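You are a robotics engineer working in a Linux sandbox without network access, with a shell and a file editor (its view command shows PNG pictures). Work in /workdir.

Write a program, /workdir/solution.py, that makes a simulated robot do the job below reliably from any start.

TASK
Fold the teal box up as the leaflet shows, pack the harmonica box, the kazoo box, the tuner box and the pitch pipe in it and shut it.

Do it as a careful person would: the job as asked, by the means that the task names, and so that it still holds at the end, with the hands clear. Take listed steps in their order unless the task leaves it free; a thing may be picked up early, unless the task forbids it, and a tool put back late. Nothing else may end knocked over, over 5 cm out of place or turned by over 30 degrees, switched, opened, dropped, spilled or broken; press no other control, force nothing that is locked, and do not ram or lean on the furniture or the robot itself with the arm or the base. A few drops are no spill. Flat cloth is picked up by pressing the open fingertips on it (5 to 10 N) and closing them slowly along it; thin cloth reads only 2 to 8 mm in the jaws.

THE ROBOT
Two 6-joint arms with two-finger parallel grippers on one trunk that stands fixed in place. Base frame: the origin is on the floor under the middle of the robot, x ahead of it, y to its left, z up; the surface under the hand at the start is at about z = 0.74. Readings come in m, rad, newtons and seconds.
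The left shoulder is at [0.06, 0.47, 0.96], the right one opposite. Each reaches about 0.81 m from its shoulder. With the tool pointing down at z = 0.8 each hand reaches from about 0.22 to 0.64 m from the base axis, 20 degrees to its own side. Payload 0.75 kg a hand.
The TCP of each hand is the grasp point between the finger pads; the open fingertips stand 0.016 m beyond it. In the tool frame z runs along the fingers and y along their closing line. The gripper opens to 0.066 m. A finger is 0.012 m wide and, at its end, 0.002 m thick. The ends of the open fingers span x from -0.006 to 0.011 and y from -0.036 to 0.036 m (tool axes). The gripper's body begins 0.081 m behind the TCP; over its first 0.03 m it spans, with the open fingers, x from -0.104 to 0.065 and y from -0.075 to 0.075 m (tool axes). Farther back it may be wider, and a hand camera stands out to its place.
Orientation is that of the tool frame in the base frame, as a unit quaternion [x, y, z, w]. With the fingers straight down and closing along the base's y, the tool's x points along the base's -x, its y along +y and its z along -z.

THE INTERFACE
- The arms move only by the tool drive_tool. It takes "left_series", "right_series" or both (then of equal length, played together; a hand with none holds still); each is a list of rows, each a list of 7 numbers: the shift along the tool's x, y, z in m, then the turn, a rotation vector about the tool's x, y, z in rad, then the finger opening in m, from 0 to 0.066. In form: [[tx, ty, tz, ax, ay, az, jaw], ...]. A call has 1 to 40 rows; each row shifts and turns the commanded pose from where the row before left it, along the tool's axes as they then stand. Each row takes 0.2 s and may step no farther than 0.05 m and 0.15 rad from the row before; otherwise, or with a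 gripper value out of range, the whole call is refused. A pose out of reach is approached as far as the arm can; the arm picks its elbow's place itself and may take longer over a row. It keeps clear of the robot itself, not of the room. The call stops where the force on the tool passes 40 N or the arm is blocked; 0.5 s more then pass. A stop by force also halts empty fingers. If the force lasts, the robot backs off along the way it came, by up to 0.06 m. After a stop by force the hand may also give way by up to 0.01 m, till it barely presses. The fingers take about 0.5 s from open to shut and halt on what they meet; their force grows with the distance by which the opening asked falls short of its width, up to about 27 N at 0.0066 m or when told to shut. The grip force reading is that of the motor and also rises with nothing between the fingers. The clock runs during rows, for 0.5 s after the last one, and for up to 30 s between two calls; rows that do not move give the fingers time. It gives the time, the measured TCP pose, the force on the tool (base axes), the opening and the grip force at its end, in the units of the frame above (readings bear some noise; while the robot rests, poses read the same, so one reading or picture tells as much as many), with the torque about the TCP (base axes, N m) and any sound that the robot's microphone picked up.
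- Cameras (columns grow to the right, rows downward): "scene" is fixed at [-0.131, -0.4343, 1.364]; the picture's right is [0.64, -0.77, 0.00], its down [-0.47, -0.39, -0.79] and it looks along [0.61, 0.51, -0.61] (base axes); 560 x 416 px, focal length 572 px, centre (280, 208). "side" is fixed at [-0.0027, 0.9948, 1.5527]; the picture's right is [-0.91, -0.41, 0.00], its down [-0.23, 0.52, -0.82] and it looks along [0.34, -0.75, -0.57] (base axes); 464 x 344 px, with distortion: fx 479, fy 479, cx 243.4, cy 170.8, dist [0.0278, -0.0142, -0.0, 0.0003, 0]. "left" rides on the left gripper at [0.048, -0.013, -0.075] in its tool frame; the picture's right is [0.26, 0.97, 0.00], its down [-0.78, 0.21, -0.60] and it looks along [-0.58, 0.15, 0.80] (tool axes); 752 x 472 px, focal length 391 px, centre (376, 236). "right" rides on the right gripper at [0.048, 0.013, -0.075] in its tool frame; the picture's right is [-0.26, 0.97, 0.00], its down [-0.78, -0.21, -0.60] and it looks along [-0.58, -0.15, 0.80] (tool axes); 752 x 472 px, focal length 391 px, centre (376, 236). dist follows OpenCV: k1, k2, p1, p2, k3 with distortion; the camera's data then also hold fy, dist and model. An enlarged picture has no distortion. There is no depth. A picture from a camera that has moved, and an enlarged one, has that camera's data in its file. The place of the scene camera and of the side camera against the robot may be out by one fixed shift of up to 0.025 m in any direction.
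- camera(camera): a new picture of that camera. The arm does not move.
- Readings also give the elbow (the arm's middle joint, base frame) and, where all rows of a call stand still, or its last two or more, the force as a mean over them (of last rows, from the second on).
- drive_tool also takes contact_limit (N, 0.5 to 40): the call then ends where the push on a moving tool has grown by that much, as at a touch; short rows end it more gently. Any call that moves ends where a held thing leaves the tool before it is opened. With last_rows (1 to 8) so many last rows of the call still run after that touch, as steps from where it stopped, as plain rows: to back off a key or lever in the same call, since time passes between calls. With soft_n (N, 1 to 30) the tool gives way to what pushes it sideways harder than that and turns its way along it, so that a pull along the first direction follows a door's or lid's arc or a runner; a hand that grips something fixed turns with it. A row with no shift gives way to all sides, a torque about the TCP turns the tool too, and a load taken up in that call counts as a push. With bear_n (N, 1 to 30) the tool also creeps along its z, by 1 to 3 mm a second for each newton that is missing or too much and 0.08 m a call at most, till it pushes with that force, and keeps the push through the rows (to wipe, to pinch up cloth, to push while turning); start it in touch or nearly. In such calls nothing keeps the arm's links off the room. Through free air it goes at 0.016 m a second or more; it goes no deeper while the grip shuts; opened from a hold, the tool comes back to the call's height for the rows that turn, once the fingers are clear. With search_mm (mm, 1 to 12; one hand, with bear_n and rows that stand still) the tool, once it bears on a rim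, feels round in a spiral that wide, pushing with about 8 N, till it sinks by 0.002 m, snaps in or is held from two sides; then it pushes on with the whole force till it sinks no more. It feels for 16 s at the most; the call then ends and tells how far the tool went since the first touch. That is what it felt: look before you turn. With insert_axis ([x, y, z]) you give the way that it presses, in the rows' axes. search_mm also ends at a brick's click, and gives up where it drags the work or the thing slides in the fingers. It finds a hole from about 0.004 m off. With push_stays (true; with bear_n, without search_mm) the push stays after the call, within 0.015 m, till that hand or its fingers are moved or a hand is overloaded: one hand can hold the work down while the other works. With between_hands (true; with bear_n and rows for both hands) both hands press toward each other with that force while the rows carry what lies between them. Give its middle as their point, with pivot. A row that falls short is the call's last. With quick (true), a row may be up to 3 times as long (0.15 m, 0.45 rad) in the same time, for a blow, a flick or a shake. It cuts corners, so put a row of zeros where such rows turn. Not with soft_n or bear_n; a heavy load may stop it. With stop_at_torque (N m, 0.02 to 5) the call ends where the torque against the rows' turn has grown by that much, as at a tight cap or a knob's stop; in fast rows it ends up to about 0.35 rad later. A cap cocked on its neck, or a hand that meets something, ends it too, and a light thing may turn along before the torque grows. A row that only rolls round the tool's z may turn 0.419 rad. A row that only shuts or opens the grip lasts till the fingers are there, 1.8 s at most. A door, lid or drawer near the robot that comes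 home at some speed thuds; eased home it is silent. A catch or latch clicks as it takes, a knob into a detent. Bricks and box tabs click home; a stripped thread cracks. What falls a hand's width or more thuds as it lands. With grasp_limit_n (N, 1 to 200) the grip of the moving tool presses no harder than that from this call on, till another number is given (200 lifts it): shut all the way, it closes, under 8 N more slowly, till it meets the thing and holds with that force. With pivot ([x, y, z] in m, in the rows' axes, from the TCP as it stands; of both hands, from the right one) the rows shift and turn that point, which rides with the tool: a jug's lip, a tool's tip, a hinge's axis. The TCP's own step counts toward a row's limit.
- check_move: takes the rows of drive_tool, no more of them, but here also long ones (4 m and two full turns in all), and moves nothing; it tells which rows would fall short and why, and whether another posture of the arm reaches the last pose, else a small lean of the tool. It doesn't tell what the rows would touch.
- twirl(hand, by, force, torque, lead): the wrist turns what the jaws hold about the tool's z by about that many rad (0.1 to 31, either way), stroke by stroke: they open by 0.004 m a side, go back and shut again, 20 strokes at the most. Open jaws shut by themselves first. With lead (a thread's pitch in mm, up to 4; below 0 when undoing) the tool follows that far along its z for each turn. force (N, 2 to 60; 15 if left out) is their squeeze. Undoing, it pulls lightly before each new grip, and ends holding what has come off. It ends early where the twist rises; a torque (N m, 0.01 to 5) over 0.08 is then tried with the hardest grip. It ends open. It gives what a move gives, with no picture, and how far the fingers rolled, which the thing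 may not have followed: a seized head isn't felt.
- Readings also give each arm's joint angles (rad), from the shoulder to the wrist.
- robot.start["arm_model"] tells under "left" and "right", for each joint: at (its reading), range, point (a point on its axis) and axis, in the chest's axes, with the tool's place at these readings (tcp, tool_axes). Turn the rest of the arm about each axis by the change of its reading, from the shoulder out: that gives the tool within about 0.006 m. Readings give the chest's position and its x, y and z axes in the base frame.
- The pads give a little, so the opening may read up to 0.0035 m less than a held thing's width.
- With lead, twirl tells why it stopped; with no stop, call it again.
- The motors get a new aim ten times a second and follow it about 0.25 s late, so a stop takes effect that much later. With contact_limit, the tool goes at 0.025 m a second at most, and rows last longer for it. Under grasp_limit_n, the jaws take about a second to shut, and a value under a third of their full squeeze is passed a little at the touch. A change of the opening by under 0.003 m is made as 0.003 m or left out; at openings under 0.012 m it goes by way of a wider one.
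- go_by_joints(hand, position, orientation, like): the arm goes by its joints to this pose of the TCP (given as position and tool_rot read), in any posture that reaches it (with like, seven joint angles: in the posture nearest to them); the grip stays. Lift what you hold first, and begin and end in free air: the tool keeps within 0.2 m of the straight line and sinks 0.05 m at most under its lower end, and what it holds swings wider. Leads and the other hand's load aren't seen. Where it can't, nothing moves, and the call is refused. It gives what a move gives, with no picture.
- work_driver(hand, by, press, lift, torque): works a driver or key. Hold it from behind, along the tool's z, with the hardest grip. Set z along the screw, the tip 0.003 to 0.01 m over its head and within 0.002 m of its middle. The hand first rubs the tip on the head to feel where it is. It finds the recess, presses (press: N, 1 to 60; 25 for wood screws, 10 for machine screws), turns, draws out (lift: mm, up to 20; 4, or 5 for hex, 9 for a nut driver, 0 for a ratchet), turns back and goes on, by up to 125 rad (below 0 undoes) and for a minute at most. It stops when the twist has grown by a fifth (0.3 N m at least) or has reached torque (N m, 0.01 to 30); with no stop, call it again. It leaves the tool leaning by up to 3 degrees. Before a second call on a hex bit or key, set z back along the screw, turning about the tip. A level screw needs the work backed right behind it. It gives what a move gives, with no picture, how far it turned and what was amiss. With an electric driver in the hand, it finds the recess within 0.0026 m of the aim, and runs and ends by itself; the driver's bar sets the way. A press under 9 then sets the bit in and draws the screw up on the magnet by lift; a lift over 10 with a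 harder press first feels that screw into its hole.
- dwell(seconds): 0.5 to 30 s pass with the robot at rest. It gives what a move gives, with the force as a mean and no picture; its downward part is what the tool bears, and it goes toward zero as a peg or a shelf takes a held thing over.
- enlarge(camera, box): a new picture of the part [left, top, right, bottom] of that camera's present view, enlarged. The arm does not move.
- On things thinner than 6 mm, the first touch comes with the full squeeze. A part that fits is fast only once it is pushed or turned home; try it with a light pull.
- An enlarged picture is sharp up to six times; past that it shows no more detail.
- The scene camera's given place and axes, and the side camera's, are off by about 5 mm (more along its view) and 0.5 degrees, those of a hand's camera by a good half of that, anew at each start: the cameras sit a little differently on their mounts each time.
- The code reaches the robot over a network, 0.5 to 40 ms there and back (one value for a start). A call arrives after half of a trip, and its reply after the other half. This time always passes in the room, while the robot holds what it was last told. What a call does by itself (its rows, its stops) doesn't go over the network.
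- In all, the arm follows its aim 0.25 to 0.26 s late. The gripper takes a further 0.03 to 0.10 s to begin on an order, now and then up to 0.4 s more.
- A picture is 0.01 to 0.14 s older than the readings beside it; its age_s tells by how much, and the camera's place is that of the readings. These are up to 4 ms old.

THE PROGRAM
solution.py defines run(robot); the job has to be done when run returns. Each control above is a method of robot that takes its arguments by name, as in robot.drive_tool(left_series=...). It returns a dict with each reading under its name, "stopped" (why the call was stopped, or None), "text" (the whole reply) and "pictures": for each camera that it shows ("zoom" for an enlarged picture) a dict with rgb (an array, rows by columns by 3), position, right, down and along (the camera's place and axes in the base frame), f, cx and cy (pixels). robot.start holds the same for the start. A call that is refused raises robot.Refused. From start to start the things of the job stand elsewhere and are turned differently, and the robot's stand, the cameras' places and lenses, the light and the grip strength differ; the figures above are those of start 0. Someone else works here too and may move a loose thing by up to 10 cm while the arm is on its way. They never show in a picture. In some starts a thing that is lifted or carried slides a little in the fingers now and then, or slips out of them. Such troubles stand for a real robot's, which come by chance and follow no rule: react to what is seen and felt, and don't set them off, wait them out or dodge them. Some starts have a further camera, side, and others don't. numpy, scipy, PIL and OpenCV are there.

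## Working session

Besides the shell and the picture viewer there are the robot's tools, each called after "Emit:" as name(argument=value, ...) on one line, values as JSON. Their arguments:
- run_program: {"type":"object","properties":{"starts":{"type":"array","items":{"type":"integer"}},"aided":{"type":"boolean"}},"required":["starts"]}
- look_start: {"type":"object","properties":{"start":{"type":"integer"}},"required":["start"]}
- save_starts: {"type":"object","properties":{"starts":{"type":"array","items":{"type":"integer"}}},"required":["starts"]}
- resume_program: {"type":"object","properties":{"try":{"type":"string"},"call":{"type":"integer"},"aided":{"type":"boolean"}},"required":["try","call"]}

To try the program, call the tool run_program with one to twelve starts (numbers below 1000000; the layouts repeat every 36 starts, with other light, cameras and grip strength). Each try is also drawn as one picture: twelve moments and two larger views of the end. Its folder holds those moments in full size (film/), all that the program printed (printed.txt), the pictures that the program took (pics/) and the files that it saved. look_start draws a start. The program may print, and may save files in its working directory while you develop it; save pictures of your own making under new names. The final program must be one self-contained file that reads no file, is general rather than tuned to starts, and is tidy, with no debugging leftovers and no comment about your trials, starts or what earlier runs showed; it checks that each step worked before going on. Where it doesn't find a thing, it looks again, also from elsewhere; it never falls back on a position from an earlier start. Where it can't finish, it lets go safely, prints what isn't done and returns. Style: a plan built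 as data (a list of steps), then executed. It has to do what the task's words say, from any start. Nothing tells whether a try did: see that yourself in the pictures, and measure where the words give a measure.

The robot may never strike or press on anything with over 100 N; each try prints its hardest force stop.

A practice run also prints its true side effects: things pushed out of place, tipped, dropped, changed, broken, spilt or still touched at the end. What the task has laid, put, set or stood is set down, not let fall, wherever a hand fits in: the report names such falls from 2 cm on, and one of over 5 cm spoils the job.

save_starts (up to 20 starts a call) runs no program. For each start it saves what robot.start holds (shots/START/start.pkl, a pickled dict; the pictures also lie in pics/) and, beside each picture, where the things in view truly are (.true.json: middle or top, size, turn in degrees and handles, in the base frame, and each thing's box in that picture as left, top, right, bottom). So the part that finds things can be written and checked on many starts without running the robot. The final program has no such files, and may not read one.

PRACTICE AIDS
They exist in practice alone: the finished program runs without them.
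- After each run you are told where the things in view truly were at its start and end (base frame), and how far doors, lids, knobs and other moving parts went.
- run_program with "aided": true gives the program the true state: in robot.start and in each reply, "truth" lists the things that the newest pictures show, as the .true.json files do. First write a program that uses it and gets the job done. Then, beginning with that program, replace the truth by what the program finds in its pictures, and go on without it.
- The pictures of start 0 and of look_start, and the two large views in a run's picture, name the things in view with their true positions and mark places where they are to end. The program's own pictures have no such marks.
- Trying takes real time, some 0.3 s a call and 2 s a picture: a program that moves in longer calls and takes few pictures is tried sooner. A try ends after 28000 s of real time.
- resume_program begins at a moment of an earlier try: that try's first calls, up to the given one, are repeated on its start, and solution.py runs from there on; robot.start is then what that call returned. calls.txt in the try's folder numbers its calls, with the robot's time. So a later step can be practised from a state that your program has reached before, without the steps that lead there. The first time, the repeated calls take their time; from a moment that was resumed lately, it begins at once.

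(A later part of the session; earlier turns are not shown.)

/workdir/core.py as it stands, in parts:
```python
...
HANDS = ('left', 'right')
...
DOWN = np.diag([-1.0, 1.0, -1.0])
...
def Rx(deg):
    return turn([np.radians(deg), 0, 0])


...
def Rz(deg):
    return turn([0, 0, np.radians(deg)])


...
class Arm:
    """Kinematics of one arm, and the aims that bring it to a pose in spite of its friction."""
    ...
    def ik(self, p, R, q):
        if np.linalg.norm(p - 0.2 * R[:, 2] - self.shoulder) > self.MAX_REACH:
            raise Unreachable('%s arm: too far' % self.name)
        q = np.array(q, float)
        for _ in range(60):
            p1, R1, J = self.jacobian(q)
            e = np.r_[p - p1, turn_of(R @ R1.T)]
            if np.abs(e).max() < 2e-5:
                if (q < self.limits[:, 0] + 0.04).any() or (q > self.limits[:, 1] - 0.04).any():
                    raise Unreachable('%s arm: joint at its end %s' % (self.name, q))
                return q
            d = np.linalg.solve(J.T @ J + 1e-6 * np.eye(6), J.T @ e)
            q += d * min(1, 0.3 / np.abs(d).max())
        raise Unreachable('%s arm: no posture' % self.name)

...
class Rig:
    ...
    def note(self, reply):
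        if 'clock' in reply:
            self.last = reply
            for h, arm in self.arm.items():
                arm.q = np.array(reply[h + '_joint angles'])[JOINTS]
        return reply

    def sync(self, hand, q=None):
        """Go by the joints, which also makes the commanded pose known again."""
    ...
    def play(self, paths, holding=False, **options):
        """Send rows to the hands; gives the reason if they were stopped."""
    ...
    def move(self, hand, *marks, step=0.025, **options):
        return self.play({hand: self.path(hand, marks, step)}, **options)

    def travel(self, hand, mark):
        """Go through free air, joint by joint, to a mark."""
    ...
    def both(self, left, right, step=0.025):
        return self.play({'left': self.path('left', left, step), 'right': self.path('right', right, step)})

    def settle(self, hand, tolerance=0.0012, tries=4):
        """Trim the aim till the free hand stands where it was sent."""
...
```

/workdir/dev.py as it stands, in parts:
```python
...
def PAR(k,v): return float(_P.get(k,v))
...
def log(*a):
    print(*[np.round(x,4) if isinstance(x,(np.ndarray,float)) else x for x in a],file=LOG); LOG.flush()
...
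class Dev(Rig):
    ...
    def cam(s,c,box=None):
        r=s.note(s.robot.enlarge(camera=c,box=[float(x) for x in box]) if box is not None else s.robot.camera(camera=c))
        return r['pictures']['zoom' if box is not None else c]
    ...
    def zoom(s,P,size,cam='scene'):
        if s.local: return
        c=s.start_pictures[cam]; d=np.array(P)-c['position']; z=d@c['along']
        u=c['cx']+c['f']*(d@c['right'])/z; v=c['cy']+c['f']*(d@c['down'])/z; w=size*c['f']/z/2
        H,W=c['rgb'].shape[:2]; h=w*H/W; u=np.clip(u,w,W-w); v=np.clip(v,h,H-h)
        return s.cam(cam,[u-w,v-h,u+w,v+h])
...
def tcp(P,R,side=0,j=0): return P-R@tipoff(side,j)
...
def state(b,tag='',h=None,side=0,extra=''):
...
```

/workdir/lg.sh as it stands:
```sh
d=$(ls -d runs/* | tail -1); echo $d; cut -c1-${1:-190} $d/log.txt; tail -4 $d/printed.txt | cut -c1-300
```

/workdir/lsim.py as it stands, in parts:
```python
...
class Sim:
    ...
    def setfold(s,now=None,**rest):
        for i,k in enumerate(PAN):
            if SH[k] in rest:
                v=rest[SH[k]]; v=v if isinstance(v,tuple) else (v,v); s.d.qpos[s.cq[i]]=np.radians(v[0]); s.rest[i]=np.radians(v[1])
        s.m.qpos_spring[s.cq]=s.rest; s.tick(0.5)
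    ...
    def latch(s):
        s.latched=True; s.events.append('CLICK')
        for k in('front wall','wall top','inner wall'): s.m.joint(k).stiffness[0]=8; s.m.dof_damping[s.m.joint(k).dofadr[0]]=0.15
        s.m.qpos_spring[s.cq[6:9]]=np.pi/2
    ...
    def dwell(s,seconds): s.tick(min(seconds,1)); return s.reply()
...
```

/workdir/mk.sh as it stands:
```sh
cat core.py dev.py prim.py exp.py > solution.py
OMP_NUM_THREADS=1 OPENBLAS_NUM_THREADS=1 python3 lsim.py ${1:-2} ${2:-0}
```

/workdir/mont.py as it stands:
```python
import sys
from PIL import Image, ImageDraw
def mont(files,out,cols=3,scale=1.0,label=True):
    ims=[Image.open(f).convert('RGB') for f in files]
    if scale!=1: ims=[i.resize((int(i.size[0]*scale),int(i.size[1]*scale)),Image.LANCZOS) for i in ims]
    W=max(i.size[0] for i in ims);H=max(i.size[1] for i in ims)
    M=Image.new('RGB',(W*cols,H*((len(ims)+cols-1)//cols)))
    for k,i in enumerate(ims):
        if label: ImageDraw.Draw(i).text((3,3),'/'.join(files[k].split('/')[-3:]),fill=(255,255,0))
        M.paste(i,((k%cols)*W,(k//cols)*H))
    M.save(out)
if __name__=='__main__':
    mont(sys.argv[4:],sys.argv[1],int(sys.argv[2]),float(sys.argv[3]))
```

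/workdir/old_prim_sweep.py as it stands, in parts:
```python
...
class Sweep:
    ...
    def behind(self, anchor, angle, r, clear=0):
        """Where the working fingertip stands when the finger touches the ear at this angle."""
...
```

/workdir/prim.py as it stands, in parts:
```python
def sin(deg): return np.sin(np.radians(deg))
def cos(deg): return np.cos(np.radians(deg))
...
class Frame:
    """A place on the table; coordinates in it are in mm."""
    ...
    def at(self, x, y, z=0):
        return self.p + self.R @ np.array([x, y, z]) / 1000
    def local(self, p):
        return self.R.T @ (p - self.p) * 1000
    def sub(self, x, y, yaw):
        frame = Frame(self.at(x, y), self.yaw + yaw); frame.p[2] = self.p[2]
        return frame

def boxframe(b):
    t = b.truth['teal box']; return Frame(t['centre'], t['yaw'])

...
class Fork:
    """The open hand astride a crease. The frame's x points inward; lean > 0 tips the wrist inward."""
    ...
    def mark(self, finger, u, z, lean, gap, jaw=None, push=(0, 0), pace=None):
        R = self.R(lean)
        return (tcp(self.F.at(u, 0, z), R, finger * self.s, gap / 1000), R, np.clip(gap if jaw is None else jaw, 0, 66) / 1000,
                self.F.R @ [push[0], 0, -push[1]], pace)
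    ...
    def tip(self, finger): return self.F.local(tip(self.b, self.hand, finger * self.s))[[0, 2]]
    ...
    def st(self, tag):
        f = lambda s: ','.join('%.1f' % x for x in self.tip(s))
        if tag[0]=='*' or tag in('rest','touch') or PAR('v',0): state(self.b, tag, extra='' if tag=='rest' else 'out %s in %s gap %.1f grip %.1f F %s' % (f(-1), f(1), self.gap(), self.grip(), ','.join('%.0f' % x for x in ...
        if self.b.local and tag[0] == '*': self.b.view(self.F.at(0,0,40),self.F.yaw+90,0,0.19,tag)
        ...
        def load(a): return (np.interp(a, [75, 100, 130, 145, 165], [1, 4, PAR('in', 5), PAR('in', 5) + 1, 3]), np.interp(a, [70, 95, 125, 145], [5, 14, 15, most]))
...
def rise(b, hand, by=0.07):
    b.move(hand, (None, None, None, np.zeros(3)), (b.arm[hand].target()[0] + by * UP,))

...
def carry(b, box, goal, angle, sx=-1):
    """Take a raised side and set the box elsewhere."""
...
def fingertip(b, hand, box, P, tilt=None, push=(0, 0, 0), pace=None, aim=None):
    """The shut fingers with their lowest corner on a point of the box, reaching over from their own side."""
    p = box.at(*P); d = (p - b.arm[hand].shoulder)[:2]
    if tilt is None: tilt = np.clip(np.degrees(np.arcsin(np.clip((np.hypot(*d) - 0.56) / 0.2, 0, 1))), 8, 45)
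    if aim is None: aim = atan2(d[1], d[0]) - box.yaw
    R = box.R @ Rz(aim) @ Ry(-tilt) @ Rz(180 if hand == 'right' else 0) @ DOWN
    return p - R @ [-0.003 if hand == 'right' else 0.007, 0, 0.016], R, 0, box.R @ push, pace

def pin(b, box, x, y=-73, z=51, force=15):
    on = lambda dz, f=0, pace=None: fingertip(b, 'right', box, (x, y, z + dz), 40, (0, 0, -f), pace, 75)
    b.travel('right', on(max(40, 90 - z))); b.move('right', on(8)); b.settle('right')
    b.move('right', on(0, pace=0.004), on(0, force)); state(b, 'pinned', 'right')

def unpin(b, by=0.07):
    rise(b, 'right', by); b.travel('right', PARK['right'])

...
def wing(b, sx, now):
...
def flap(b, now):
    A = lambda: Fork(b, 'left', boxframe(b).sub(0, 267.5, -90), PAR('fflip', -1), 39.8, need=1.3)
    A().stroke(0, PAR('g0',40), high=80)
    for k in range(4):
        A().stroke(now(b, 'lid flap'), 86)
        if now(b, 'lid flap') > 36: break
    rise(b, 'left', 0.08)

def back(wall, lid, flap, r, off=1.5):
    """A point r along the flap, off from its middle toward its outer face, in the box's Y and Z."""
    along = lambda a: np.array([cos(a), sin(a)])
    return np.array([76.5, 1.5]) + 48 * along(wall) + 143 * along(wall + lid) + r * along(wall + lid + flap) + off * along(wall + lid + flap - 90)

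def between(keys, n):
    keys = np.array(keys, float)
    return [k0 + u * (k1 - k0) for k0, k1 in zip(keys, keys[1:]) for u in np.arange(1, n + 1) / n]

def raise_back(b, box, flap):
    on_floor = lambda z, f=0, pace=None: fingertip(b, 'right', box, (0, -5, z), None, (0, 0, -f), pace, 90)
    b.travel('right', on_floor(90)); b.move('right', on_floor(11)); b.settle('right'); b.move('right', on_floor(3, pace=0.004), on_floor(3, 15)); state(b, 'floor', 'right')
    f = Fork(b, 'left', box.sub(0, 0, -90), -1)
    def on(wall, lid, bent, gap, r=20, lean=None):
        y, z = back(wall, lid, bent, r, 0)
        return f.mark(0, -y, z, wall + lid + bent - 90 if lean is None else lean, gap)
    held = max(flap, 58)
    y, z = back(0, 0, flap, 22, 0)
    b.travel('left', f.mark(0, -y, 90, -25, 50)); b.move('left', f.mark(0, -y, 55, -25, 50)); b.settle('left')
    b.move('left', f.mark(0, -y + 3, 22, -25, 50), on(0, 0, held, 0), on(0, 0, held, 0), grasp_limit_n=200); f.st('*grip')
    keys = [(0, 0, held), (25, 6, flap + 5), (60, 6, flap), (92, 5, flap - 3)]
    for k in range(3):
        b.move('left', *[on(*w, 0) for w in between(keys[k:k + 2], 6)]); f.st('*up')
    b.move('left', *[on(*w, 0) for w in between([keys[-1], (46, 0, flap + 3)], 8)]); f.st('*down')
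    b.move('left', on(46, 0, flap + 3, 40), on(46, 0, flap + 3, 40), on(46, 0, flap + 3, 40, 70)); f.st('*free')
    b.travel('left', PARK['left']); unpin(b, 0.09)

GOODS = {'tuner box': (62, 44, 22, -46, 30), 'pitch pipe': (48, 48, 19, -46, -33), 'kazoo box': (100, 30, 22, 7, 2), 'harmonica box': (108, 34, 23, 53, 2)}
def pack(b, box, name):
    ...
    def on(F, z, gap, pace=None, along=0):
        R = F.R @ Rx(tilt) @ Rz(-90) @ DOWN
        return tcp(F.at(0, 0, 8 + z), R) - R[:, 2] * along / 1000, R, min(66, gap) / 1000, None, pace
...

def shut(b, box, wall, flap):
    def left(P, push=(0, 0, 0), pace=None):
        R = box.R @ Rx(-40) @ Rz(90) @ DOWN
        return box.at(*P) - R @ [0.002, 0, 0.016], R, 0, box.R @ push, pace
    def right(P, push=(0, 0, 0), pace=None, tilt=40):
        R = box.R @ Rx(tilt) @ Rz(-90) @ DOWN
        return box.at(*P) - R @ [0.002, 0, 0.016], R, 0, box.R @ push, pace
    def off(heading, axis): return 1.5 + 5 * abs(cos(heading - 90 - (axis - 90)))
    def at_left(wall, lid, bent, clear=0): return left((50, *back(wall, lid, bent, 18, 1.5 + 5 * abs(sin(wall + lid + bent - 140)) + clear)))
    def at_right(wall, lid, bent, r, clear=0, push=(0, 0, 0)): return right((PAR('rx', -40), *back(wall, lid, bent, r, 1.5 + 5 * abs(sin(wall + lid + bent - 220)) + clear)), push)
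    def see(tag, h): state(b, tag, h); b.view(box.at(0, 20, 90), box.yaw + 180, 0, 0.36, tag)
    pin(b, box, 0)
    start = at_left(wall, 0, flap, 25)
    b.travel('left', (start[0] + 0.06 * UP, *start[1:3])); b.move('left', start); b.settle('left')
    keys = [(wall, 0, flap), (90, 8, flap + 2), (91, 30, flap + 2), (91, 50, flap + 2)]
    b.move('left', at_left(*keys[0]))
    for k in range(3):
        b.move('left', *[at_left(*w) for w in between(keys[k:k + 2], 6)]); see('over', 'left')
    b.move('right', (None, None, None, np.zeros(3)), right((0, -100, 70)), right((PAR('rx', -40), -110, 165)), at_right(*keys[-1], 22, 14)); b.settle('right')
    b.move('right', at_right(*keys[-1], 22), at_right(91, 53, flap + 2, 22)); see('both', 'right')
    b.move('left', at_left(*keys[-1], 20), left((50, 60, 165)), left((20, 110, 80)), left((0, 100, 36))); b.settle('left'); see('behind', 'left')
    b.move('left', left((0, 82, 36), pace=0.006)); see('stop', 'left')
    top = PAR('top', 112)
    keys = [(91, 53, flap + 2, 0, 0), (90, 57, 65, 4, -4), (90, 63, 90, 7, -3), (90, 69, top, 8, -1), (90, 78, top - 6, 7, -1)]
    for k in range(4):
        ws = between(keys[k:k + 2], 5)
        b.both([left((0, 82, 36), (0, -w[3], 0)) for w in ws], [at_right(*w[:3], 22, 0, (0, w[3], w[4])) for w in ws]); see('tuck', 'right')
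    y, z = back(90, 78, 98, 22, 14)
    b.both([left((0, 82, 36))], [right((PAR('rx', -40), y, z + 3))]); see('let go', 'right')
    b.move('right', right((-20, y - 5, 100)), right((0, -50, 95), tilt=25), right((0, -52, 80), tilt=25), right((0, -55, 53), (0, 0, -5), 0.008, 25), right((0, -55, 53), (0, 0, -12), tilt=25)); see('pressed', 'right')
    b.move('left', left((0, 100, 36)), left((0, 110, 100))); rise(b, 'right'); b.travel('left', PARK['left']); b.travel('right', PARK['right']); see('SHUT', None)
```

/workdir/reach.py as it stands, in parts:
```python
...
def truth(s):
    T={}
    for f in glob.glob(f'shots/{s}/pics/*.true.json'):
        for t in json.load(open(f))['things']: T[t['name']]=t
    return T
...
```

```bash
cd /workdir
sed -i "s/raise Unreachable('%s arm: joint at its end %s' % (self.name, q))/raise Unreachable('%s arm: joint at its end %s' % (self.name, q.round(2)))/" core.py
python3 - <<'EOF'
import pickle,numpy as np
from core import *
st=pickle.load(open('shots/2/start.pkl','rb'))
print(Arm('right',st).limits)
s=open('prim.py').read()
s+='''
def sweep(b, box, sx, start, goal=PAR('eg', 166), r=38):
    """Push a back ear round with the shut fingertips."""
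    R = box.R @ DOWN
    def on(a, z=33, clear=0):
        along, out = np.array([-sx * sin(a), cos(a)]), np.array([sx * cos(a), sin(a)])
        return tcp(box.at(*(np.array([96.5 * sx, 73.3]) + r * along + (12 + clear) * out), z), R), R, 0
    b.travel('left', on(start, 85, 7)); b.move('left', on(start, 56, 7)); b.settle('left')
    b.move('left', on(start, 33, 7), *[on(a) for a in np.linspace(start, goal, 2 + int((goal - start) / 9))]); state(b, 'swept', 'left')
    b.move('left', *[on(a) for a in np.linspace(goal, 82, 8)], on(82, 85)); state(b, 'rest')
'''
open('prim.py','w').write(s)
EOF
cat > exp.py <<'EOF'
PARK={'right':([0.33,-0.2,0.93],DOWN,0.0),'left':([0.30,0.42,1.0],DOWN,0.066)}
def now(b,n): return b.truth['teal box '+n]['now']
def run(robot):
    b=Dev(robot)
    for h in HANDS: b.sync(h)
    if b.local: robot.setfold(LS=(90,82),RS=(90,82),LF=(90,77),RF=(90,77),FW=90,WT=90,IW=90,LB=0,RB=77,LW=89,RW=89,FL=36); robot.latch(); b.note(robot.dwell(seconds=0.5)); robot.hide=('side',)
    b.cam('side'); b.cam('scene')
    state(b,'WINGS'); b.travel('left',PARK['left'])
    pin(b,boxframe(b),20)
    for sx in (-1,1): sweep(b,boxframe(b),sx,now(b,('left','right')[sx>0]+' back ear'))
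    b.travel('left',PARK['left']); unpin(b)
    carry(b,boxframe(b),Frame((0.36,0.07),-20),89); b.travel('left',PARK['left'])
    raise_back(b,boxframe(b),now(b,'lid flap'))
    for n in GOODS: pack(b,boxframe(b),n)
    shut(b,boxframe(b),now(b,'back wall'),now(b,'lid flap'))
EOF
BOX="(0.41,0.126,0)" sh mk.sh | cut -c1-150
```

```text
[[-3.05433  3.05433]
 [-1.81514  1.22173]
 [ 0.03491  3.10669]
 [-3.05433  3.05433]
 [-1.8326   2.19911]
 [-3.05433  3.05433]]
<module>:205 | run:711 | pack:649 | travel:224 | posture:116 | ik:103 Unreachable('right arm: joint at its end [0.56 0.52 1.72 0.   0.33 3.14]')
TEXT CLICK
2 WINGS box 409,125,0 LS=90 RS=90 FW=90 LF=90 RF=90 RB=77 WT=90 IW=90 FL=36 LW=89 RW=89 
13 pinned  tip 20.3 -68.8 54.5 F 0 1 28
21 swept box 412,126,-1 LB=166  tip -75.9 37.6 33.3 F 4 -3 1
24 rest LB=95 
29 swept LB=91 RB=166  tip 75.3 41.5 31.1 F -16 12 8
32 rest RB=95 
47 held RB=90 
52 carried box 362,70,-19 
63 floor  tip -0.2 -0.2 4.7 F -2 -4 26
68 *grip FL=53 out -280.9,19.2 in -279.3,20.2 gap 1.9 grip 22.0 F 3,-11,11
69 *up BW=21 LID=11 FL=39 out -250.4,114.1 in -248.7,114.6 gap 1.8 grip 22.0 F -1,2,-10
71 *up BW=55 out -158.5,191.9 in -156.7,191.6 gap 1.9 grip 22.0 F -6,-13,-1
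TEXT TOUCH leftrail/rightfore
73 *up tilt2 box 366,71,-21 BW=86 LID=4 FL=29 out -66.5,217.9 in -64.1,216.0 gap 3.1 grip 22.0 F -37,-33,-5
75 *down box 364,71,-19 BW=45 LID=1 FL=40 out -215.1,160.7 in -213.3,160.9 gap 1.8 grip 22.0 F 1,11,-0
77 *free BW=41 FL=37 out -235.8,208.0 in -195.9,211.5 gap 40.0 grip 0.0 F 1,2,-7
92 tuner box tilt 24 gap 43.1 BW=39 
   at [-44.  30.  14.] -89 tilt 0
sim 102s real 13s
```

```bash
cd /workdir && python3 - <<'EOF'
s=open('prim.py').read()
s=s.replace("""@ Rz(180 if hand == 'right' else 0) @ DOWN
    return p - R @ [-0.003 if hand == 'right' else 0.007, 0, 0.016]""","""@ DOWN
    return p - R @ [0.007, 0, 0.016]""")
s=s.replace("R = F.R @ Rx(tilt) @ Rz(-90) @ DOWN","R = F.R @ Rx(tilt) @ Rz(90) @ DOWN")
s=s.replace("R = box.R @ Rx(tilt) @ Rz(-90) @ DOWN","R = box.R @ Rx(tilt) @ Rz(90) @ DOWN")
s=s.replace("(0, -5, z), None, (0, 0, -f), pace, 90)","(-40, -5, z), 28, (0, 0, -f), pace, 90)")
s=s.replace("f = Fork(b, 'left', box.sub(0, 0, -90), -1)","f = Fork(b, 'left', box.sub(40, 0, -90), -1)")
s=s.replace("wall + lid + bent - 90 if lean is None else lean","min(27, wall + lid + bent - 90)")
open('prim.py','w').write(s)
EOF
BOX="(0.41,0.126,0)" sh mk.sh | cut -c1-150 | tail -n +8
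```

```text
46 held RB=90 
50 carried box 362,70,-19 
61 floor  tip -40.2 -0.8 5.7 F -1 -2 28
68 *grip FL=53 out -280.5,18.7 in -278.9,19.7 gap 1.9 grip 22.0 F 3,-13,11
70 *up BW=21 LID=12 FL=40 out -249.7,113.8 in -247.9,114.3 gap 1.9 grip 22.0 F -1,3,-10
72 *up BW=56 out -157.2,191.7 in -155.3,191.3 gap 1.9 grip 22.0 F -7,-16,-2
73 *up BW=90 LID=8 FL=24 out -47.3,209.1 in -45.6,208.2 gap 1.9 grip 22.0 F -27,-36,-15
STOP force 42
74 *down out -50.2,209.3 in -48.5,208.5 gap 1.9 grip 22.0 F -4,-5,-2
77 *free BW=41 LID=-0 FL=37 out -234.2,207.3 in -194.4,210.9 gap 40.0 grip 0.0 F 1,2,-7
92 tuner box tilt 18 gap 43.1 box 362,72,-19 
   at [-47.  27.  14.] -90 tilt 0
108 pitch pipe tilt 3 gap 46.6 
   at [-45. -34.  13.] -32 tilt 0
123 kazoo box tilt 15 gap 29.1 box 364,74,-19 
   at [ 7.  2. 14.] -90 tilt 0
137 harmonica box tilt 18 gap 33.1 
   at [53.  5. 15.] -90 tilt 0
151 pinned  tip 0.8 -69.5 54.5 F 1 1 31
159 over BW=90 LID=8 FL=39  tip 49.4 46.6 205.0 F -13 8 2
160 over LID=31  tip 50.0 -12.7 181.0 F -13 11 4
162 over LID=49 FL=41  tip 52.2 -53.6 147.7 F -12 12 6
167 both LID=51 FL=45  tip -40.0 -58.4 142.3 F -0 -1 11
170 behind  tip 0.1 99.5 36.6 F 0 0 10
171 stop  tip -1.7 82.0 35.3 F -9 5 11
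173 tuck BW=87 LID=60 FL=63  tip -39.4 -62.5 117.4 F -2 -4 12
174 tuck box 363,72,-23 BW=83 LB=89 LID=69 FL=74  tip -39.1 -60.2 102.7 F -5 -7 14
176 tuck box 362,75,-25 LID=73 FL=81  tip -38.6 -64.7 86.9 F -11 -17 11
177 tuck box 364,77,-25 BW=85 LID=79  tip -38.3 -69.2 70.2 F -7 -9 18
178 let go BW=88 FL=51  tip -33.6 -81.1 65.2 F 4 9 -8
181 pressed box 377,76,-17 BW=86 LID=82 FL=97  tip -11.7 -68.0 53.3 F -5 -8 28
191 SHUT box 379,82,-17 LS=90 RS=90 FW=89 BW=86 LF=90 RF=90 LB=89 RB=89 WT=90 IW=90 LID=82 FL=91 LW=89 RW=89 
sim 191s real 33s
```

View /workdir/tmp/l.png

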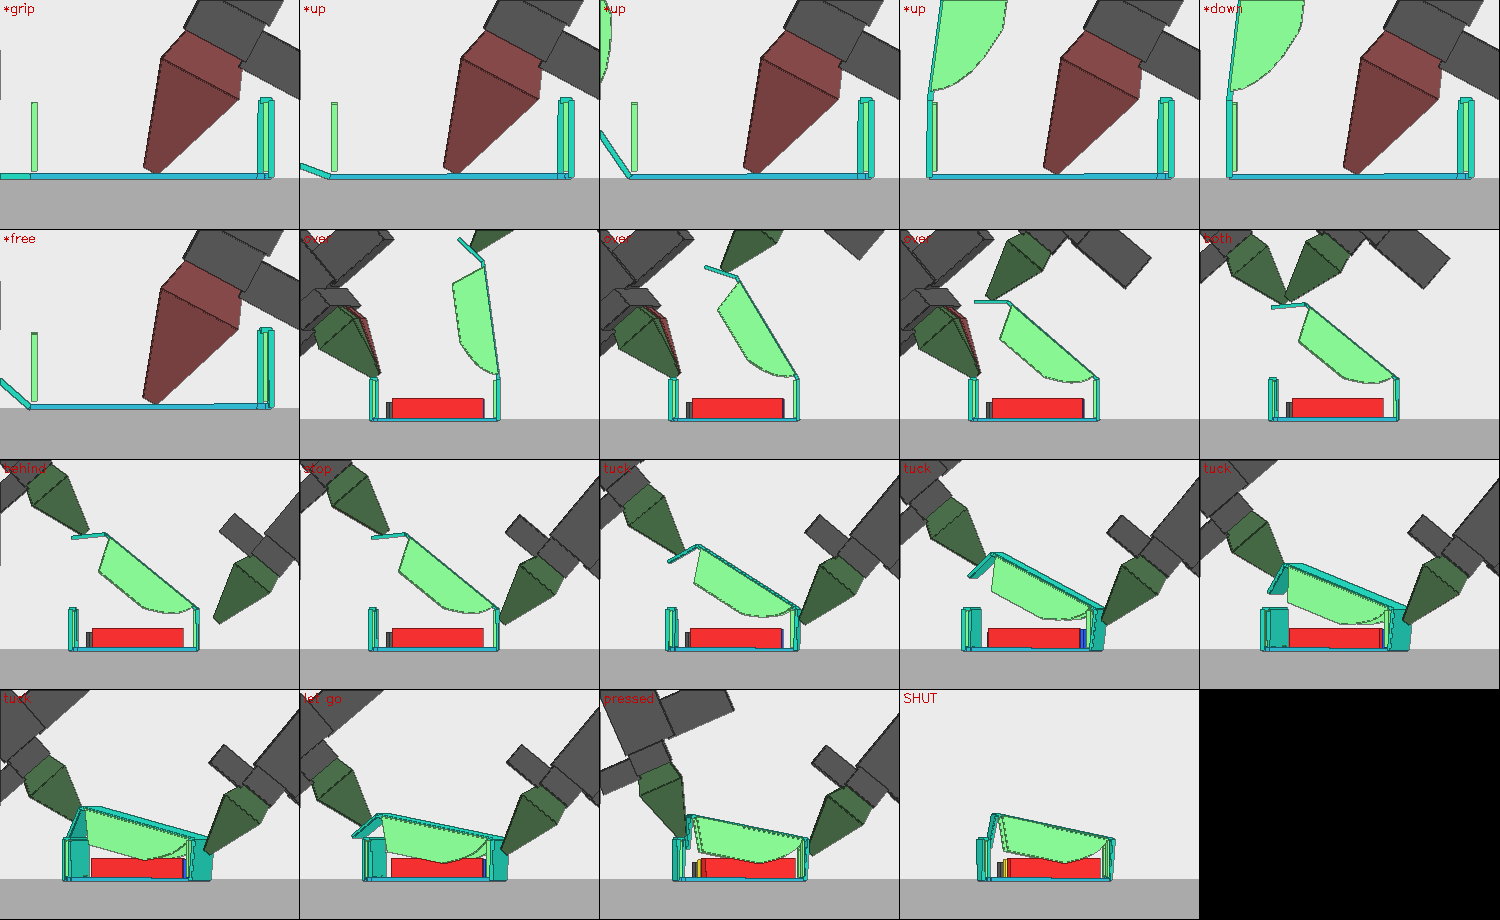

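```bash
cd /workdir && python3 - <<'EOF'
s=open('prim.py').read()
a=s.index("    keys = [(0, 0, held), (25"); e=s.index("    b.travel('left', PARK['left']); unpin(b, 0.09)")
s=s[:a]+'''    def behind(wall, lid, bent, clear=0):
        y, z = back(wall, lid, bent, 20, 1.5 + clear)
        return f.mark(-1, -y, z, 0, 40)
    b.move('left', *[on(*w, 0) for w in between([(0, 0, held), (22, 10, flap + 4), (45, 9, flap)], 6)], holding=True); f.st('*up')
    b.move('left', behind(45, 9, flap), *[behind(*w) for w in between([(45, 9, flap), (90, 9, flap + 2)], 8)]); f.st('*up')
    b.move('left', *[behind(*w) for w in between([(90, 9, flap + 2), (42, 0, flap)], 8)], behind(42, 0, flap, 12)); f.st('*down')
    rise(b, 'left', 0.04)
'''+s[e:]
a=s.index("    b.move('right', (None, None, None, np.zeros(3)), right((0, -100, 70))"); e=s.index("    b.move('left', left((0, 100, 36)), left((0, 110, 100)))")
s=s[:a]+'''    b.move('right', (None, None, None, np.zeros(3)), right((0, -100, 70)), right((x, -110, 165)), at_right(*keys[-1], 22, 14)); b.settle('right')
    b.move('right', at_right(*keys[-1], 22), at_right(91, 53, flap + 2, 22)); see('both', 'right')
    b.move('left', at_left(*keys[-1], 20), left((55, 60, 165)), left((20, 110, 80)), left((x, 100, 36))); b.settle('left'); see('behind', 'left')
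    b.move('left', left((x, 81, 36), pace=0.006)); see('stop', 'left')
    top, more = PAR('top', 110), np.zeros(2)
    def tuck(w): return left((x, 81 - more[0], 36), (0, -w[3], 0)), at_right(*w[:3], 22, 0, (0, w[3], w[4]), more[1])
    keys = [(91, 53, flap + 2, 0, 0), (90, 57, 65, 4, -4), (90, 63, 90, 7, -3), (90, 68, top, 8, -1), (90, 78, top - 8, 7, -1)]
    for k in range(4):
        b.both(*zip(*[tuck(w) for w in between(keys[k:k + 2], 5)])); see('tuck', 'right')
        for _ in range(3 if k in (1, 2) else 0):
            lag = [box.local(tip(b, 'left'))[1] - 81, back(*keys[k + 1][:3], 22, 5)[0] - box.local(tip(b, 'right'))[1]]
            log('   lag', np.round(lag, 1))
            if sum(lag) < 1.5: break
            more = np.clip(more + np.clip(lag, -3, 6), -5, 16)
            b.both(*zip(tuck(keys[k + 1]))); state(b, 'more', 'right')
    y, z = back(90, 78, 98, 22, 16)
    b.both([left((x, 81, 36))], [right((x, y, z + 3))]); see('let go', 'right')
    b.move('right', right((x, y - 3, 100)), right((0, -45, 100), tilt=25), right((0, -45, 82), tilt=25), right((0, -48, 53), (0, 0, -5), 0.008, 25), right((0, -48, 53), (0, 0, -12), tilt=25)); see('pressed', 'right')
'''+s[e:]
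s=s.replace("def shut(b, box, wall, flap):","def shut(b, box, wall, flap, x=-25):")
s=s.replace("return left((50, *back","return left((55, *back")
s=s.replace("""push=(0, 0, 0)): return right((PAR('rx', -40), *back(wall, lid, bent, r, 1.5 + 5 * abs(sin(wall + lid + bent - 220)) + clear)), push)""","""push=(0, 0, 0), more=0): return right((x, *back(wall, lid, bent, r, 1.5 + 5 * abs(sin(wall + lid + bent - 220)) + clear) + [more, 0]), push)""")
s=s.replace("b.move('left', left((0, 100, 36)), left((0, 110, 100)))","b.move('left', left((x, 100, 36)), left((0, 110, 100)))")
open('prim.py','w').write(s)
EOF
cat > exp.py <<'EOF'
PARK={'right':([0.33,-0.2,0.93],DOWN,0.0),'left':([0.30,0.42,1.0],DOWN,0.066)}
def now(b,n): return b.truth['teal box '+n]['now']
def run(robot):
    b=Dev(robot)
    for h in HANDS: b.sync(h)
    if b.local: robot.setfold(LS=(90,82),RS=(90,82),LF=(90,77),RF=(90,77),FW=90,WT=90,IW=90,LB=89,RB=89,LW=89,RW=89,FL=36); robot.latch(); b.note(robot.dwell(seconds=0.5)); robot.hide=('side',)
    state(b,'WINGS'); b.travel('left',PARK['left'])
    raise_back(b,boxframe(b),now(b,'lid flap'))
    robot.frames=[]
    for n in GOODS: pack(b,boxframe(b),n)
    shut(b,boxframe(b),now(b,'back wall'),now(b,'lid flap'))
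EOF
BOX="(0.36,0.07,-20)" sh mk.sh | cut -c1-150
```

```text
TEXT CLICK
2 WINGS box 357,98,-20 LS=90 RS=90 FW=90 LF=90 RF=90 LB=89 RB=89 WT=90 IW=90 FL=36 LW=89 RW=89 
12 floor  tip -40.8 -0.7 5.7 F -1 -1 28
17 *grip FL=53 out -280.3,18.2 in -278.6,19.2 gap 1.9 grip 22.0 F 4,-12,11
20 *up BW=43 LID=10 FL=38 out -196.4,170.1 in -194.6,170.1 gap 1.8 grip 22.0 F -0,3,-9
23 *up BW=87 FL=50 out -42.7,207.9 in -2.6,207.5 gap 40.1 grip 0.3 F -9,-16,-1
25 *down BW=40 LID=-1 FL=38 out -236.6,146.3 in -196.6,146.0 gap 40.0 grip 0.0 F 0,-2,8
41 tuner box tilt 24 gap 43.1 FL=36 
   at [-45.  28.  14.] -90 tilt 0
57 pitch pipe tilt 9 gap 46.6 box 358,101,-20 
   at [-47. -30.  13.] -33 tilt 0
76 kazoo box tilt 21 gap 29.1 
   at [ 6.  1. 14.] -90 tilt 0
90 harmonica box tilt 21 gap 33.1 
   at [52.  3. 15.] -90 tilt 0
104 pinned  tip 1.5 -69.1 54.5 F 0 1 30
112 over BW=89 LID=8 FL=39  tip 57.3 46.3 204.9 F -13 7 2
114 over LID=30  tip 56.9 -12.3 183.3 F -12 10 4
116 over LID=49  tip 56.9 -52.9 147.3 F -11 10 6
122 both LID=51 FL=45  tip -24.8 -59.4 141.1 F 1 3 7
125 behind  tip -25.4 99.7 35.6 F 1 0 10
126 stop  tip -25.4 82.0 34.8 F -8 4 11
128 tuck LID=57 FL=67  tip -23.9 -60.4 120.5 F -2 -5 13
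129 tuck box 360,98,-20 BW=83 LID=68 FL=86  tip -23.9 -56.6 102.4 F -3 -8 14
   lag [ 2.5 -5.6]
131 tuck LID=70 FL=105  tip -23.9 -54.9 92.0 F -9 -18 12
   lag [ 2.1 -3.8]
132 tuck BW=86 LID=81 FL=104  tip -23.9 -64.1 62.3 F -3 -7 10
133 let go FL=91  tip -25.4 -75.1 61.8 F 5 10 -10
136 pressed BW=88 LID=95 FL=84  tip 0.8 -45.7 47.2 F 0 1 19
146 SHUT box 359,98,-20 LS=90 RS=90 FW=90 BW=87 LF=90 RF=90 LB=90 RB=90 WT=90 IW=91 LID=94 FL=84 LW=89 RW=89 
sim 146s real 28s
```

```bash
cd /workdir && python3 - <<'EOF'
s=open('prim.py').read()
s=s.replace("right((0, -48, 53), (0, 0, -5), 0.008, 25), right((0, -48, 53), (0, 0, -12), tilt=25))","right((0, -48, 53), (0, 0, -3), 0.008, 25))")
s=s.replace("tag in('rest','touch')","tag in('rest',)")
open('prim.py','w').write(s)
EOF
cat > exp.py <<'EOF'
PARK={'right':([0.33,-0.2,0.93],DOWN,0.0),'left':([0.30,0.42,1.0],DOWN,0.066)}
def now(b,n): return b.truth['teal box '+n]['now']
def look(b,tag):
    b.cam('side'); b.zoom(boxframe(b).at(0,60,40),0.55,'scene'); state(b,tag)
def run(robot):
    b=Dev(robot)
    for h in HANDS: b.sync(h)
    b.cam('side'); b.cam('scene')
    state(b,'EARS')
    pin(b,boxframe(b),20)
    for sx in (-1,1): sweep(b,boxframe(b),sx,now(b,('left','right')[sx>0]+' back ear'))
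    b.travel('left',PARK['left']); unpin(b)
    wing(b,-1,now); wing(b,1,now); flap(b,now)
    b.travel('left',PARK['left']); look(b,'WINGS')
    carry(b,boxframe(b),Frame((0.36,0.09),-20),89); b.travel('left',PARK['left'])
    raise_back(b,boxframe(b),now(b,'lid flap')); look(b,'RAISED')
    for n in GOODS: pack(b,boxframe(b),n)
    b.travel('right',PARK['right']); look(b,'PACKED')
    shut(b,boxframe(b),now(b,'back wall'),now(b,'lid flap')); look(b,'END')
EOF
cat core.py dev.py prim.py exp.py > solution.py
```

```text
(no output)
```

Emit:
resume_program(try="034_start2", call=497, aided=true)

```text
start 2: the program ran to its end; ended at 906 s after 482 calls; force stops 1, the hardest at 40 N; side effects: none; picture: runs/038_start2/film.png
truly, at the start (base frame, m): teal box middle [0.399, 0.106, 0.741], turned 19.0 degrees; harmonica box middle [0.383, -0.19, 0.759], turned -88.0 degrees; teal box inside top [0.398, 0.107, 0.743], turned 19.0 degrees; kazoo box middle [0.456, -0.186, 0.759], turned -85.0 degrees; tuner box middle [0.309, -0.195, 0.759], turned -91.0 degrees; pitch pipe middle [0.533, -0.181, 0.757], turned -86.0 degrees; goods board middle [0.423, -0.188, 0.744], turned -86.0 degrees; teal box left side middle [0.285, 0.066, 0.741], turned to 0.0 degrees (shut 90.0, open 0.0); teal box left front ear middle [0.318, -0.031, 0.741], turned to -0.0 degrees (shut 90.0, open 0.0); teal box left back ear middle [0.252, 0.161, 0.741], turned to 0.0 degrees (shut 90.0, open 0.0); teal box inner wall middle [0.449, -0.041, 0.741], turned to -0.0 degrees (shut 90.0, open 0.0); teal box front wall middle [0.432, 0.01, 0.741], turned to -0.0 degrees (shut 90.0, open 0.0); teal box wall top middle [0.441, -0.016, 0.741], turned to -0.0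 degrees (shut 90.0, open 0.0); teal box back wall middle [0.366, 0.201, 0.741], turned to -0.0 degrees (shut 90.0, open 0.0); teal box left lid wing middle [0.229, 0.258, 0.741], turned to 0.0 degrees (shut 90.0, open 0.0); teal box lid middle [0.334, 0.291, 0.741], turned to 0.0 degrees (shut 90.0, open 0.0)
truly, at the end (base frame, m): teal box middle [0.354, 0.062, 0.741], turned -14.0 degrees; harmonica box middle [0.405, 0.05, 0.754], turned -104.0 degrees; kazoo box middle [0.358, 0.062, 0.754], turned -106.0 degrees; pitch pipe middle [0.534, -0.183, 0.757], turned -86.0 degrees; goods board middle [0.423, -0.188, 0.744], turned -86.0 degrees; teal box wall top middle [0.337, -0.01, 0.79], turned to 80.6 degrees (shut 90.0, open 0.0); teal box front wall middle [0.336, -0.013, 0.766], turned to 89.5 degrees (shut 90.0, open 0.0); teal box right front ear middle [0.403, -0.026, 0.766], turned to 89.6 degrees (shut 90.0, open 0.0); teal box lid flap middle [0.386, 0.193, 0.931], turned to 51.3 degrees (shut 90.0, open 0.0); teal box inner wall middle [0.338, -0.006, 0.767], turned to 98.4 degrees (shut 90.0, open 0.0); recorder foot joint middle [0.325, 0.539, 0.763], turned -91.0 degrees; teal box left lid wing middle [0.291, 0.191, 0.854], turned to 90.8 degrees (shut 90.0, open 0.0); teal box lid middle [0.384, 0.186, 0.846], turned to 26.6 degrees (shut 90.0, open 0.0); recorder middle joint middle [0.265, 0.615, 0.76], turned -91.0 degrees; teal box right side middle [0.449, 0.039, 0.766], turned to 88.7 degrees (shut 90.0, open 0.0); recorder rest middle [0.298, 0.615, 0.746], turned -91.0 degrees
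truly, parts that move: teal box left side turns from 90 (shut) to 0 (open) degrees: 0 at the start, 0 to 88.8 on the way, 88.7 at the end; teal box left front ear turns from 90 (shut) to 0 (open) degrees: -0 at the start, -0 to -0 on the way, -0 at the end; teal box left back ear turns from 90 (shut) to 0 (open) degrees: 0 at the start, 0 to 161.9 on the way, 85.7 at the end; teal box inner wall turns from 90 (shut) to 0 (open) degrees: -0 at the start, -0 to 98.8 on the way, 98.4 at the end; teal box front wall turns from 90 (shut) to 0 (open) degrees: -0 at the start, -0 to 89.5 on the way, 89.5 at the end; teal box wall top turns from 90 (shut) to 0 (open) degrees: -0 at the start, -0 to 80.6 on the way, 80.6 at the end; teal box back wall turns from 90 (shut) to 0 (open) degrees: -0 at the start, -0.7 to 90.5 on the way, 47.8 at the end; teal box left lid wing turns from 90 (shut) to 0 (open) degrees: 0 at the start, 0 to 169.1 on the way, 90.8 at the end
```

```bash
cd /workdir; sh lg.sh 130
```

```text
runs/038_start2
486 EARS box 430,120,0 LS=89 LB=77 RB=76 
494 pinned RS=90 FW=90 WT=80 IW=99  tip 20.7 -69.0 55.4 F 2 1 21
503 swept LB=162  tip -74.4 41.5 34.1 F 7 -6 -2
506 rest LB=84 
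514 swept RB=164  tip 78.6 42.2 36.2 F -14 10 2
517 rest RB=84 
546 *fold 40 LW=40 out -29.9,26.4 in 19.5,4.1 gap 54.2 grip 10.8 F -9,4,28
548 rest LW=15 
STOP stopped in row 11 (left hand): the force on the tool passed its limit at 40 N (the readings are from after the stop); the com
562 *fold 79 LW=68 out -19.6,31.6 in 20.8,4.4 gap 48.8 grip 2.7 F 8,-2,3
567 rest box 434,120,-1 LW=33 
578 *fold 111 LW=114 out 5.6,21.9 in 26.3,4.4 gap 27.2 grip 0.1 F -10,3,33
582 rest LW=58 
586 *grip box 431,120,-1 LW=69 out -15.5,28.8 in -12.3,29.4 gap 3.2 grip 22.3 F 6,-2,-2
590 *swung box 427,121,-1 LW=144 out 17.9,18.7 in 20.7,16.2 gap 3.7 grip 22.6 F -12,4,14
592 *laid LW=169 out 24.8,6.8 in 34.8,2.1 gap 11.0 grip 0.1 F -2,1,27
599 *rest box 423,120,-1 LW=91 out -20.7,53.6 in 15.3,53.4 gap 36.0 grip 0.0 F 10,-4,-5
622 *fold 40 RW=41 out -31.0,26.5 in 21.8,3.7 gap 57.5 grip 9.3 F -11,4,25
624 rest RW=15 
638 *fold 81 RW=83 out -10.7,34.9 in 23.5,4.8 gap 45.5 grip 6.1 F -8,1,26
642 rest box 420,121,-1 RW=37 
651 *fold 125 RW=140 out 13.1,16.4 in 26.8,5.2 gap 17.7 grip 0.0 F -6,-0,22
655 rest RW=71 
661 *grip RW=79 out -10.0,27.7 in -8.1,28.1 gap 2.0 grip 22.8 F 15,-4,2
664 *swung box 415,123,-1 RW=143 out 27.0,17.6 in 30.0,15.0 gap 4.0 grip 22.9 F -8,2,14
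667 *laid box 411,124,0 RW=167 out 37.6,7.5 in 49.5,2.3 gap 13.0 grip 0.2 F 4,-1,18
674 *rest box 414,128,-2 RW=94 out -17.5,52.7 in 18.5,52.9 gap 36.0 grip 0.1 F 12,-3,1
696 *fold 40 box 415,132,-2 FL=40 out -30.1,26.5 in 20.0,4.2 gap 54.8 grip 11.9 F -5,-9,33
699 rest FL=14 
STOP stopped in row 12 (left hand): the held thing left the tool; the commanded pose is now the measured one
715 *fold 80 FL=91 out -6.0,32.2 in 25.4,5.0 gap 41.5 grip 0.1 F 2,0,5
720 rest FL=43 
723 WINGS box 415,131,-2 LS=89 RS=89 FW=90 LB=84 RB=84 WT=80 IW=99 FL=43 LW=91 RW=94 
731 held 
735 carried box 360,88,-20 
748 floor  tip -40.7 -1.0 6.1 F -1 -3 18
755 *grip FL=57 out -281.6,19.1 in -279.9,20.2 gap 2.0 grip 23.0 F 2,-15,7
758 *up BW=40 LID=13 FL=44 out -197.8,169.9 in -195.8,169.6 gap 2.0 grip 23.6 F -4,-15,-1
760 *up BW=9 LID=-2 out -38.0,200.0 in 2.0,200.0 gap 40.0 grip 0.1 F -9,-16,-4
763 *down FL=47 out -235.3,150.0 in -195.3,150.1 gap 40.0 grip 0.2 F 0,8,3
771 RAISED box 360,88,-21 LS=89 RS=89 FW=90 BW=9 LB=84 RB=84 WT=80 IW=98 LID=-2 FL=47 LW=91 RW=94 
780 tuner box tilt 21 gap 42.5 
   at [-47.  28.  14.] -90 tilt 0
798 pitch pipe tilt 6 gap 0.0 
   at [ 258. -191.   17.] -65 tilt 0
818 kazoo box tilt 15 gap 28.5 
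   at [ 9.  0. 14.] -90 tilt 0
837 harmonica box tilt 21 gap 33.3 box 363,91,-21 
   at [52. -0. 14.] -90 tilt 0
852 PACKED box 364,90,-20 LS=89 RS=89 FW=90 BW=9 LB=84 RB=84 WT=80 IW=98 LID=-2 FL=47 LW=91 RW=94 
858 pinned  tip 1.8 -70.1 54.3 F -1 5 15
868 over BW=84 LB=89 LID=12 FL=59  tip 54.8 42.4 205.0 F -12 7 1
870 over BW=90 LID=26 FL=65  tip 55.9 -15.3 180.8 F -10 6 3
872 over LID=44  tip 52.9 -57.5 143.9 F -10 8 4
879 both RB=90 FL=67  tip -25.5 -63.9 132.3 F 1 2 5
885 behind LID=46  tip -25.2 100.4 36.5 F 10 -5 -8
886 stop  tip -24.3 82.7 37.7 F -4 3 0
888 tuck LID=50 FL=79  tip -25.4 -64.6 114.3 F 1 1 6
889 tuck LID=53 FL=96  tip -25.7 -60.0 100.0 F 1 -1 6
   lag [ 0.6 -4.5]
891 tuck box 354,62,-14 BW=62 LB=87 RB=87 LID=27 FL=51  tip -26.8 -26.0 88.1 F -5 -8 6
   lag [-6.6 -3.5]
892 tuck  tip -26.6 -31.4 65.1 F 2 -0 3
893 let go BW=54  tip -28.9 -49.8 62.5 F 6 10 -10
896 pressed  tip -1.4 -25.3 45.4 F 1 2 4
906 SHUT box 354,62,-14 LS=89 RS=89 FW=90 BW=48 LB=86 RB=86 WT=81 IW=98 LID=27 FL=51 LW=91 RW=94 
906 END box 354,62,-14 LS=89 RS=89 FW=90 BW=48 RF=90 LB=86 RB=86 WT=81 IW=98 LID=27 FL=51 LW=91 RW=94 
```

```bash
cd /workdir && d=runs/038_start2; ls $d/pics; python3 mont.py tmp/m.png 3 0.9 $(ls $d/pics/*zoom.png | tail -3) $(ls $d/pics/*side.png | tail -3)
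```

```text
1040_side.json
1040_side.png
1041_zoom.json
1041_zoom.png
551_side.json
551_side.png
552_scene.json
552_scene.png
802_side.json
802_side.png
803_zoom.json
803_zoom.png
857_side.json
857_side.png
858_zoom.json
858_zoom.png
973_side.json
973_side.png
974_zoom.json
974_zoom.png
```

View /workdir/tmp/m.png

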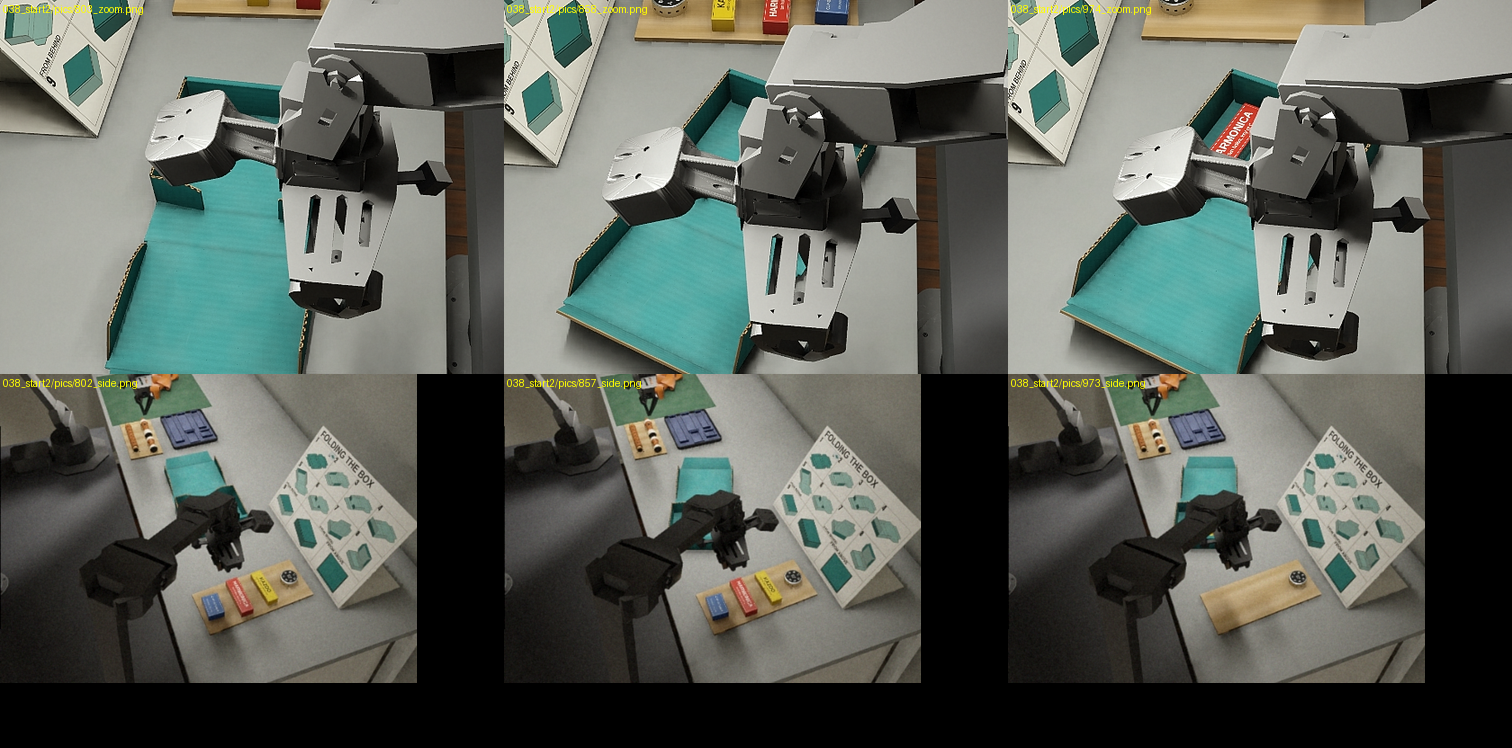

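```bash
cd /workdir && d=runs/038_start2; ls $d/film; awk '$2>786 && $2<802' $d/calls.txt | grep -v check; python3 - <<'EOF'
import cv2,json
t=[x for x in json.load(open('/workdir/shots/2/pics/000_right.true.json'))['things'] if 'pipe' in x['name']]
print(t)
im=cv2.imread('/workdir/shots/2/pics/000_right.png'); im2=cv2.imread('/workdir/shots/2/pics/000_scene.png')
t2=[x for x in json.load(open('/workdir/shots/2/pics/000_scene.true.json'))['things'] if 'pipe' in x['name']][0]
k=[k for k in t2 if 'box' in k or 'pic' in k][0]; l,tp,r,b=t2[k]
c=cv2.resize(im2[tp-15:b+15,l-15:r+15],(472,472),interpolation=cv2.INTER_CUBIC)
import numpy as np
cv2.imwrite('/workdir/tmp/m.png',np.hstack([im,c]))
EOF
```

```text
00_480s.png
01_486s.png
02_511s.png
03_573s.png
04_604s.png
05_639s.png
06_672s.png
07_711s.png
08_748s.png
09_833s.png
10_877s.png
11_906s.png
817 786.3 s drive_tool
819 787.0 s drive_tool
821 788.6 s drive_tool
823 791.0 s drive_tool
825 794.0 s drive_tool
827 794.9 s drive_tool
829 795.7 s drive_tool
831 796.4 s drive_tool
833 798.0 s drive_tool
835 799.4 s drive_tool
[{'name': 'pitch pipe', 'centre': [0.533, -0.181, 0.757], 'size': [0.048, 0.048, 0.019], 'yaw': -86.0, 'tilt': 0, 'foot_top_z': [0.748, 0.767], 'box': [426, 193, 475, 240]}]
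```

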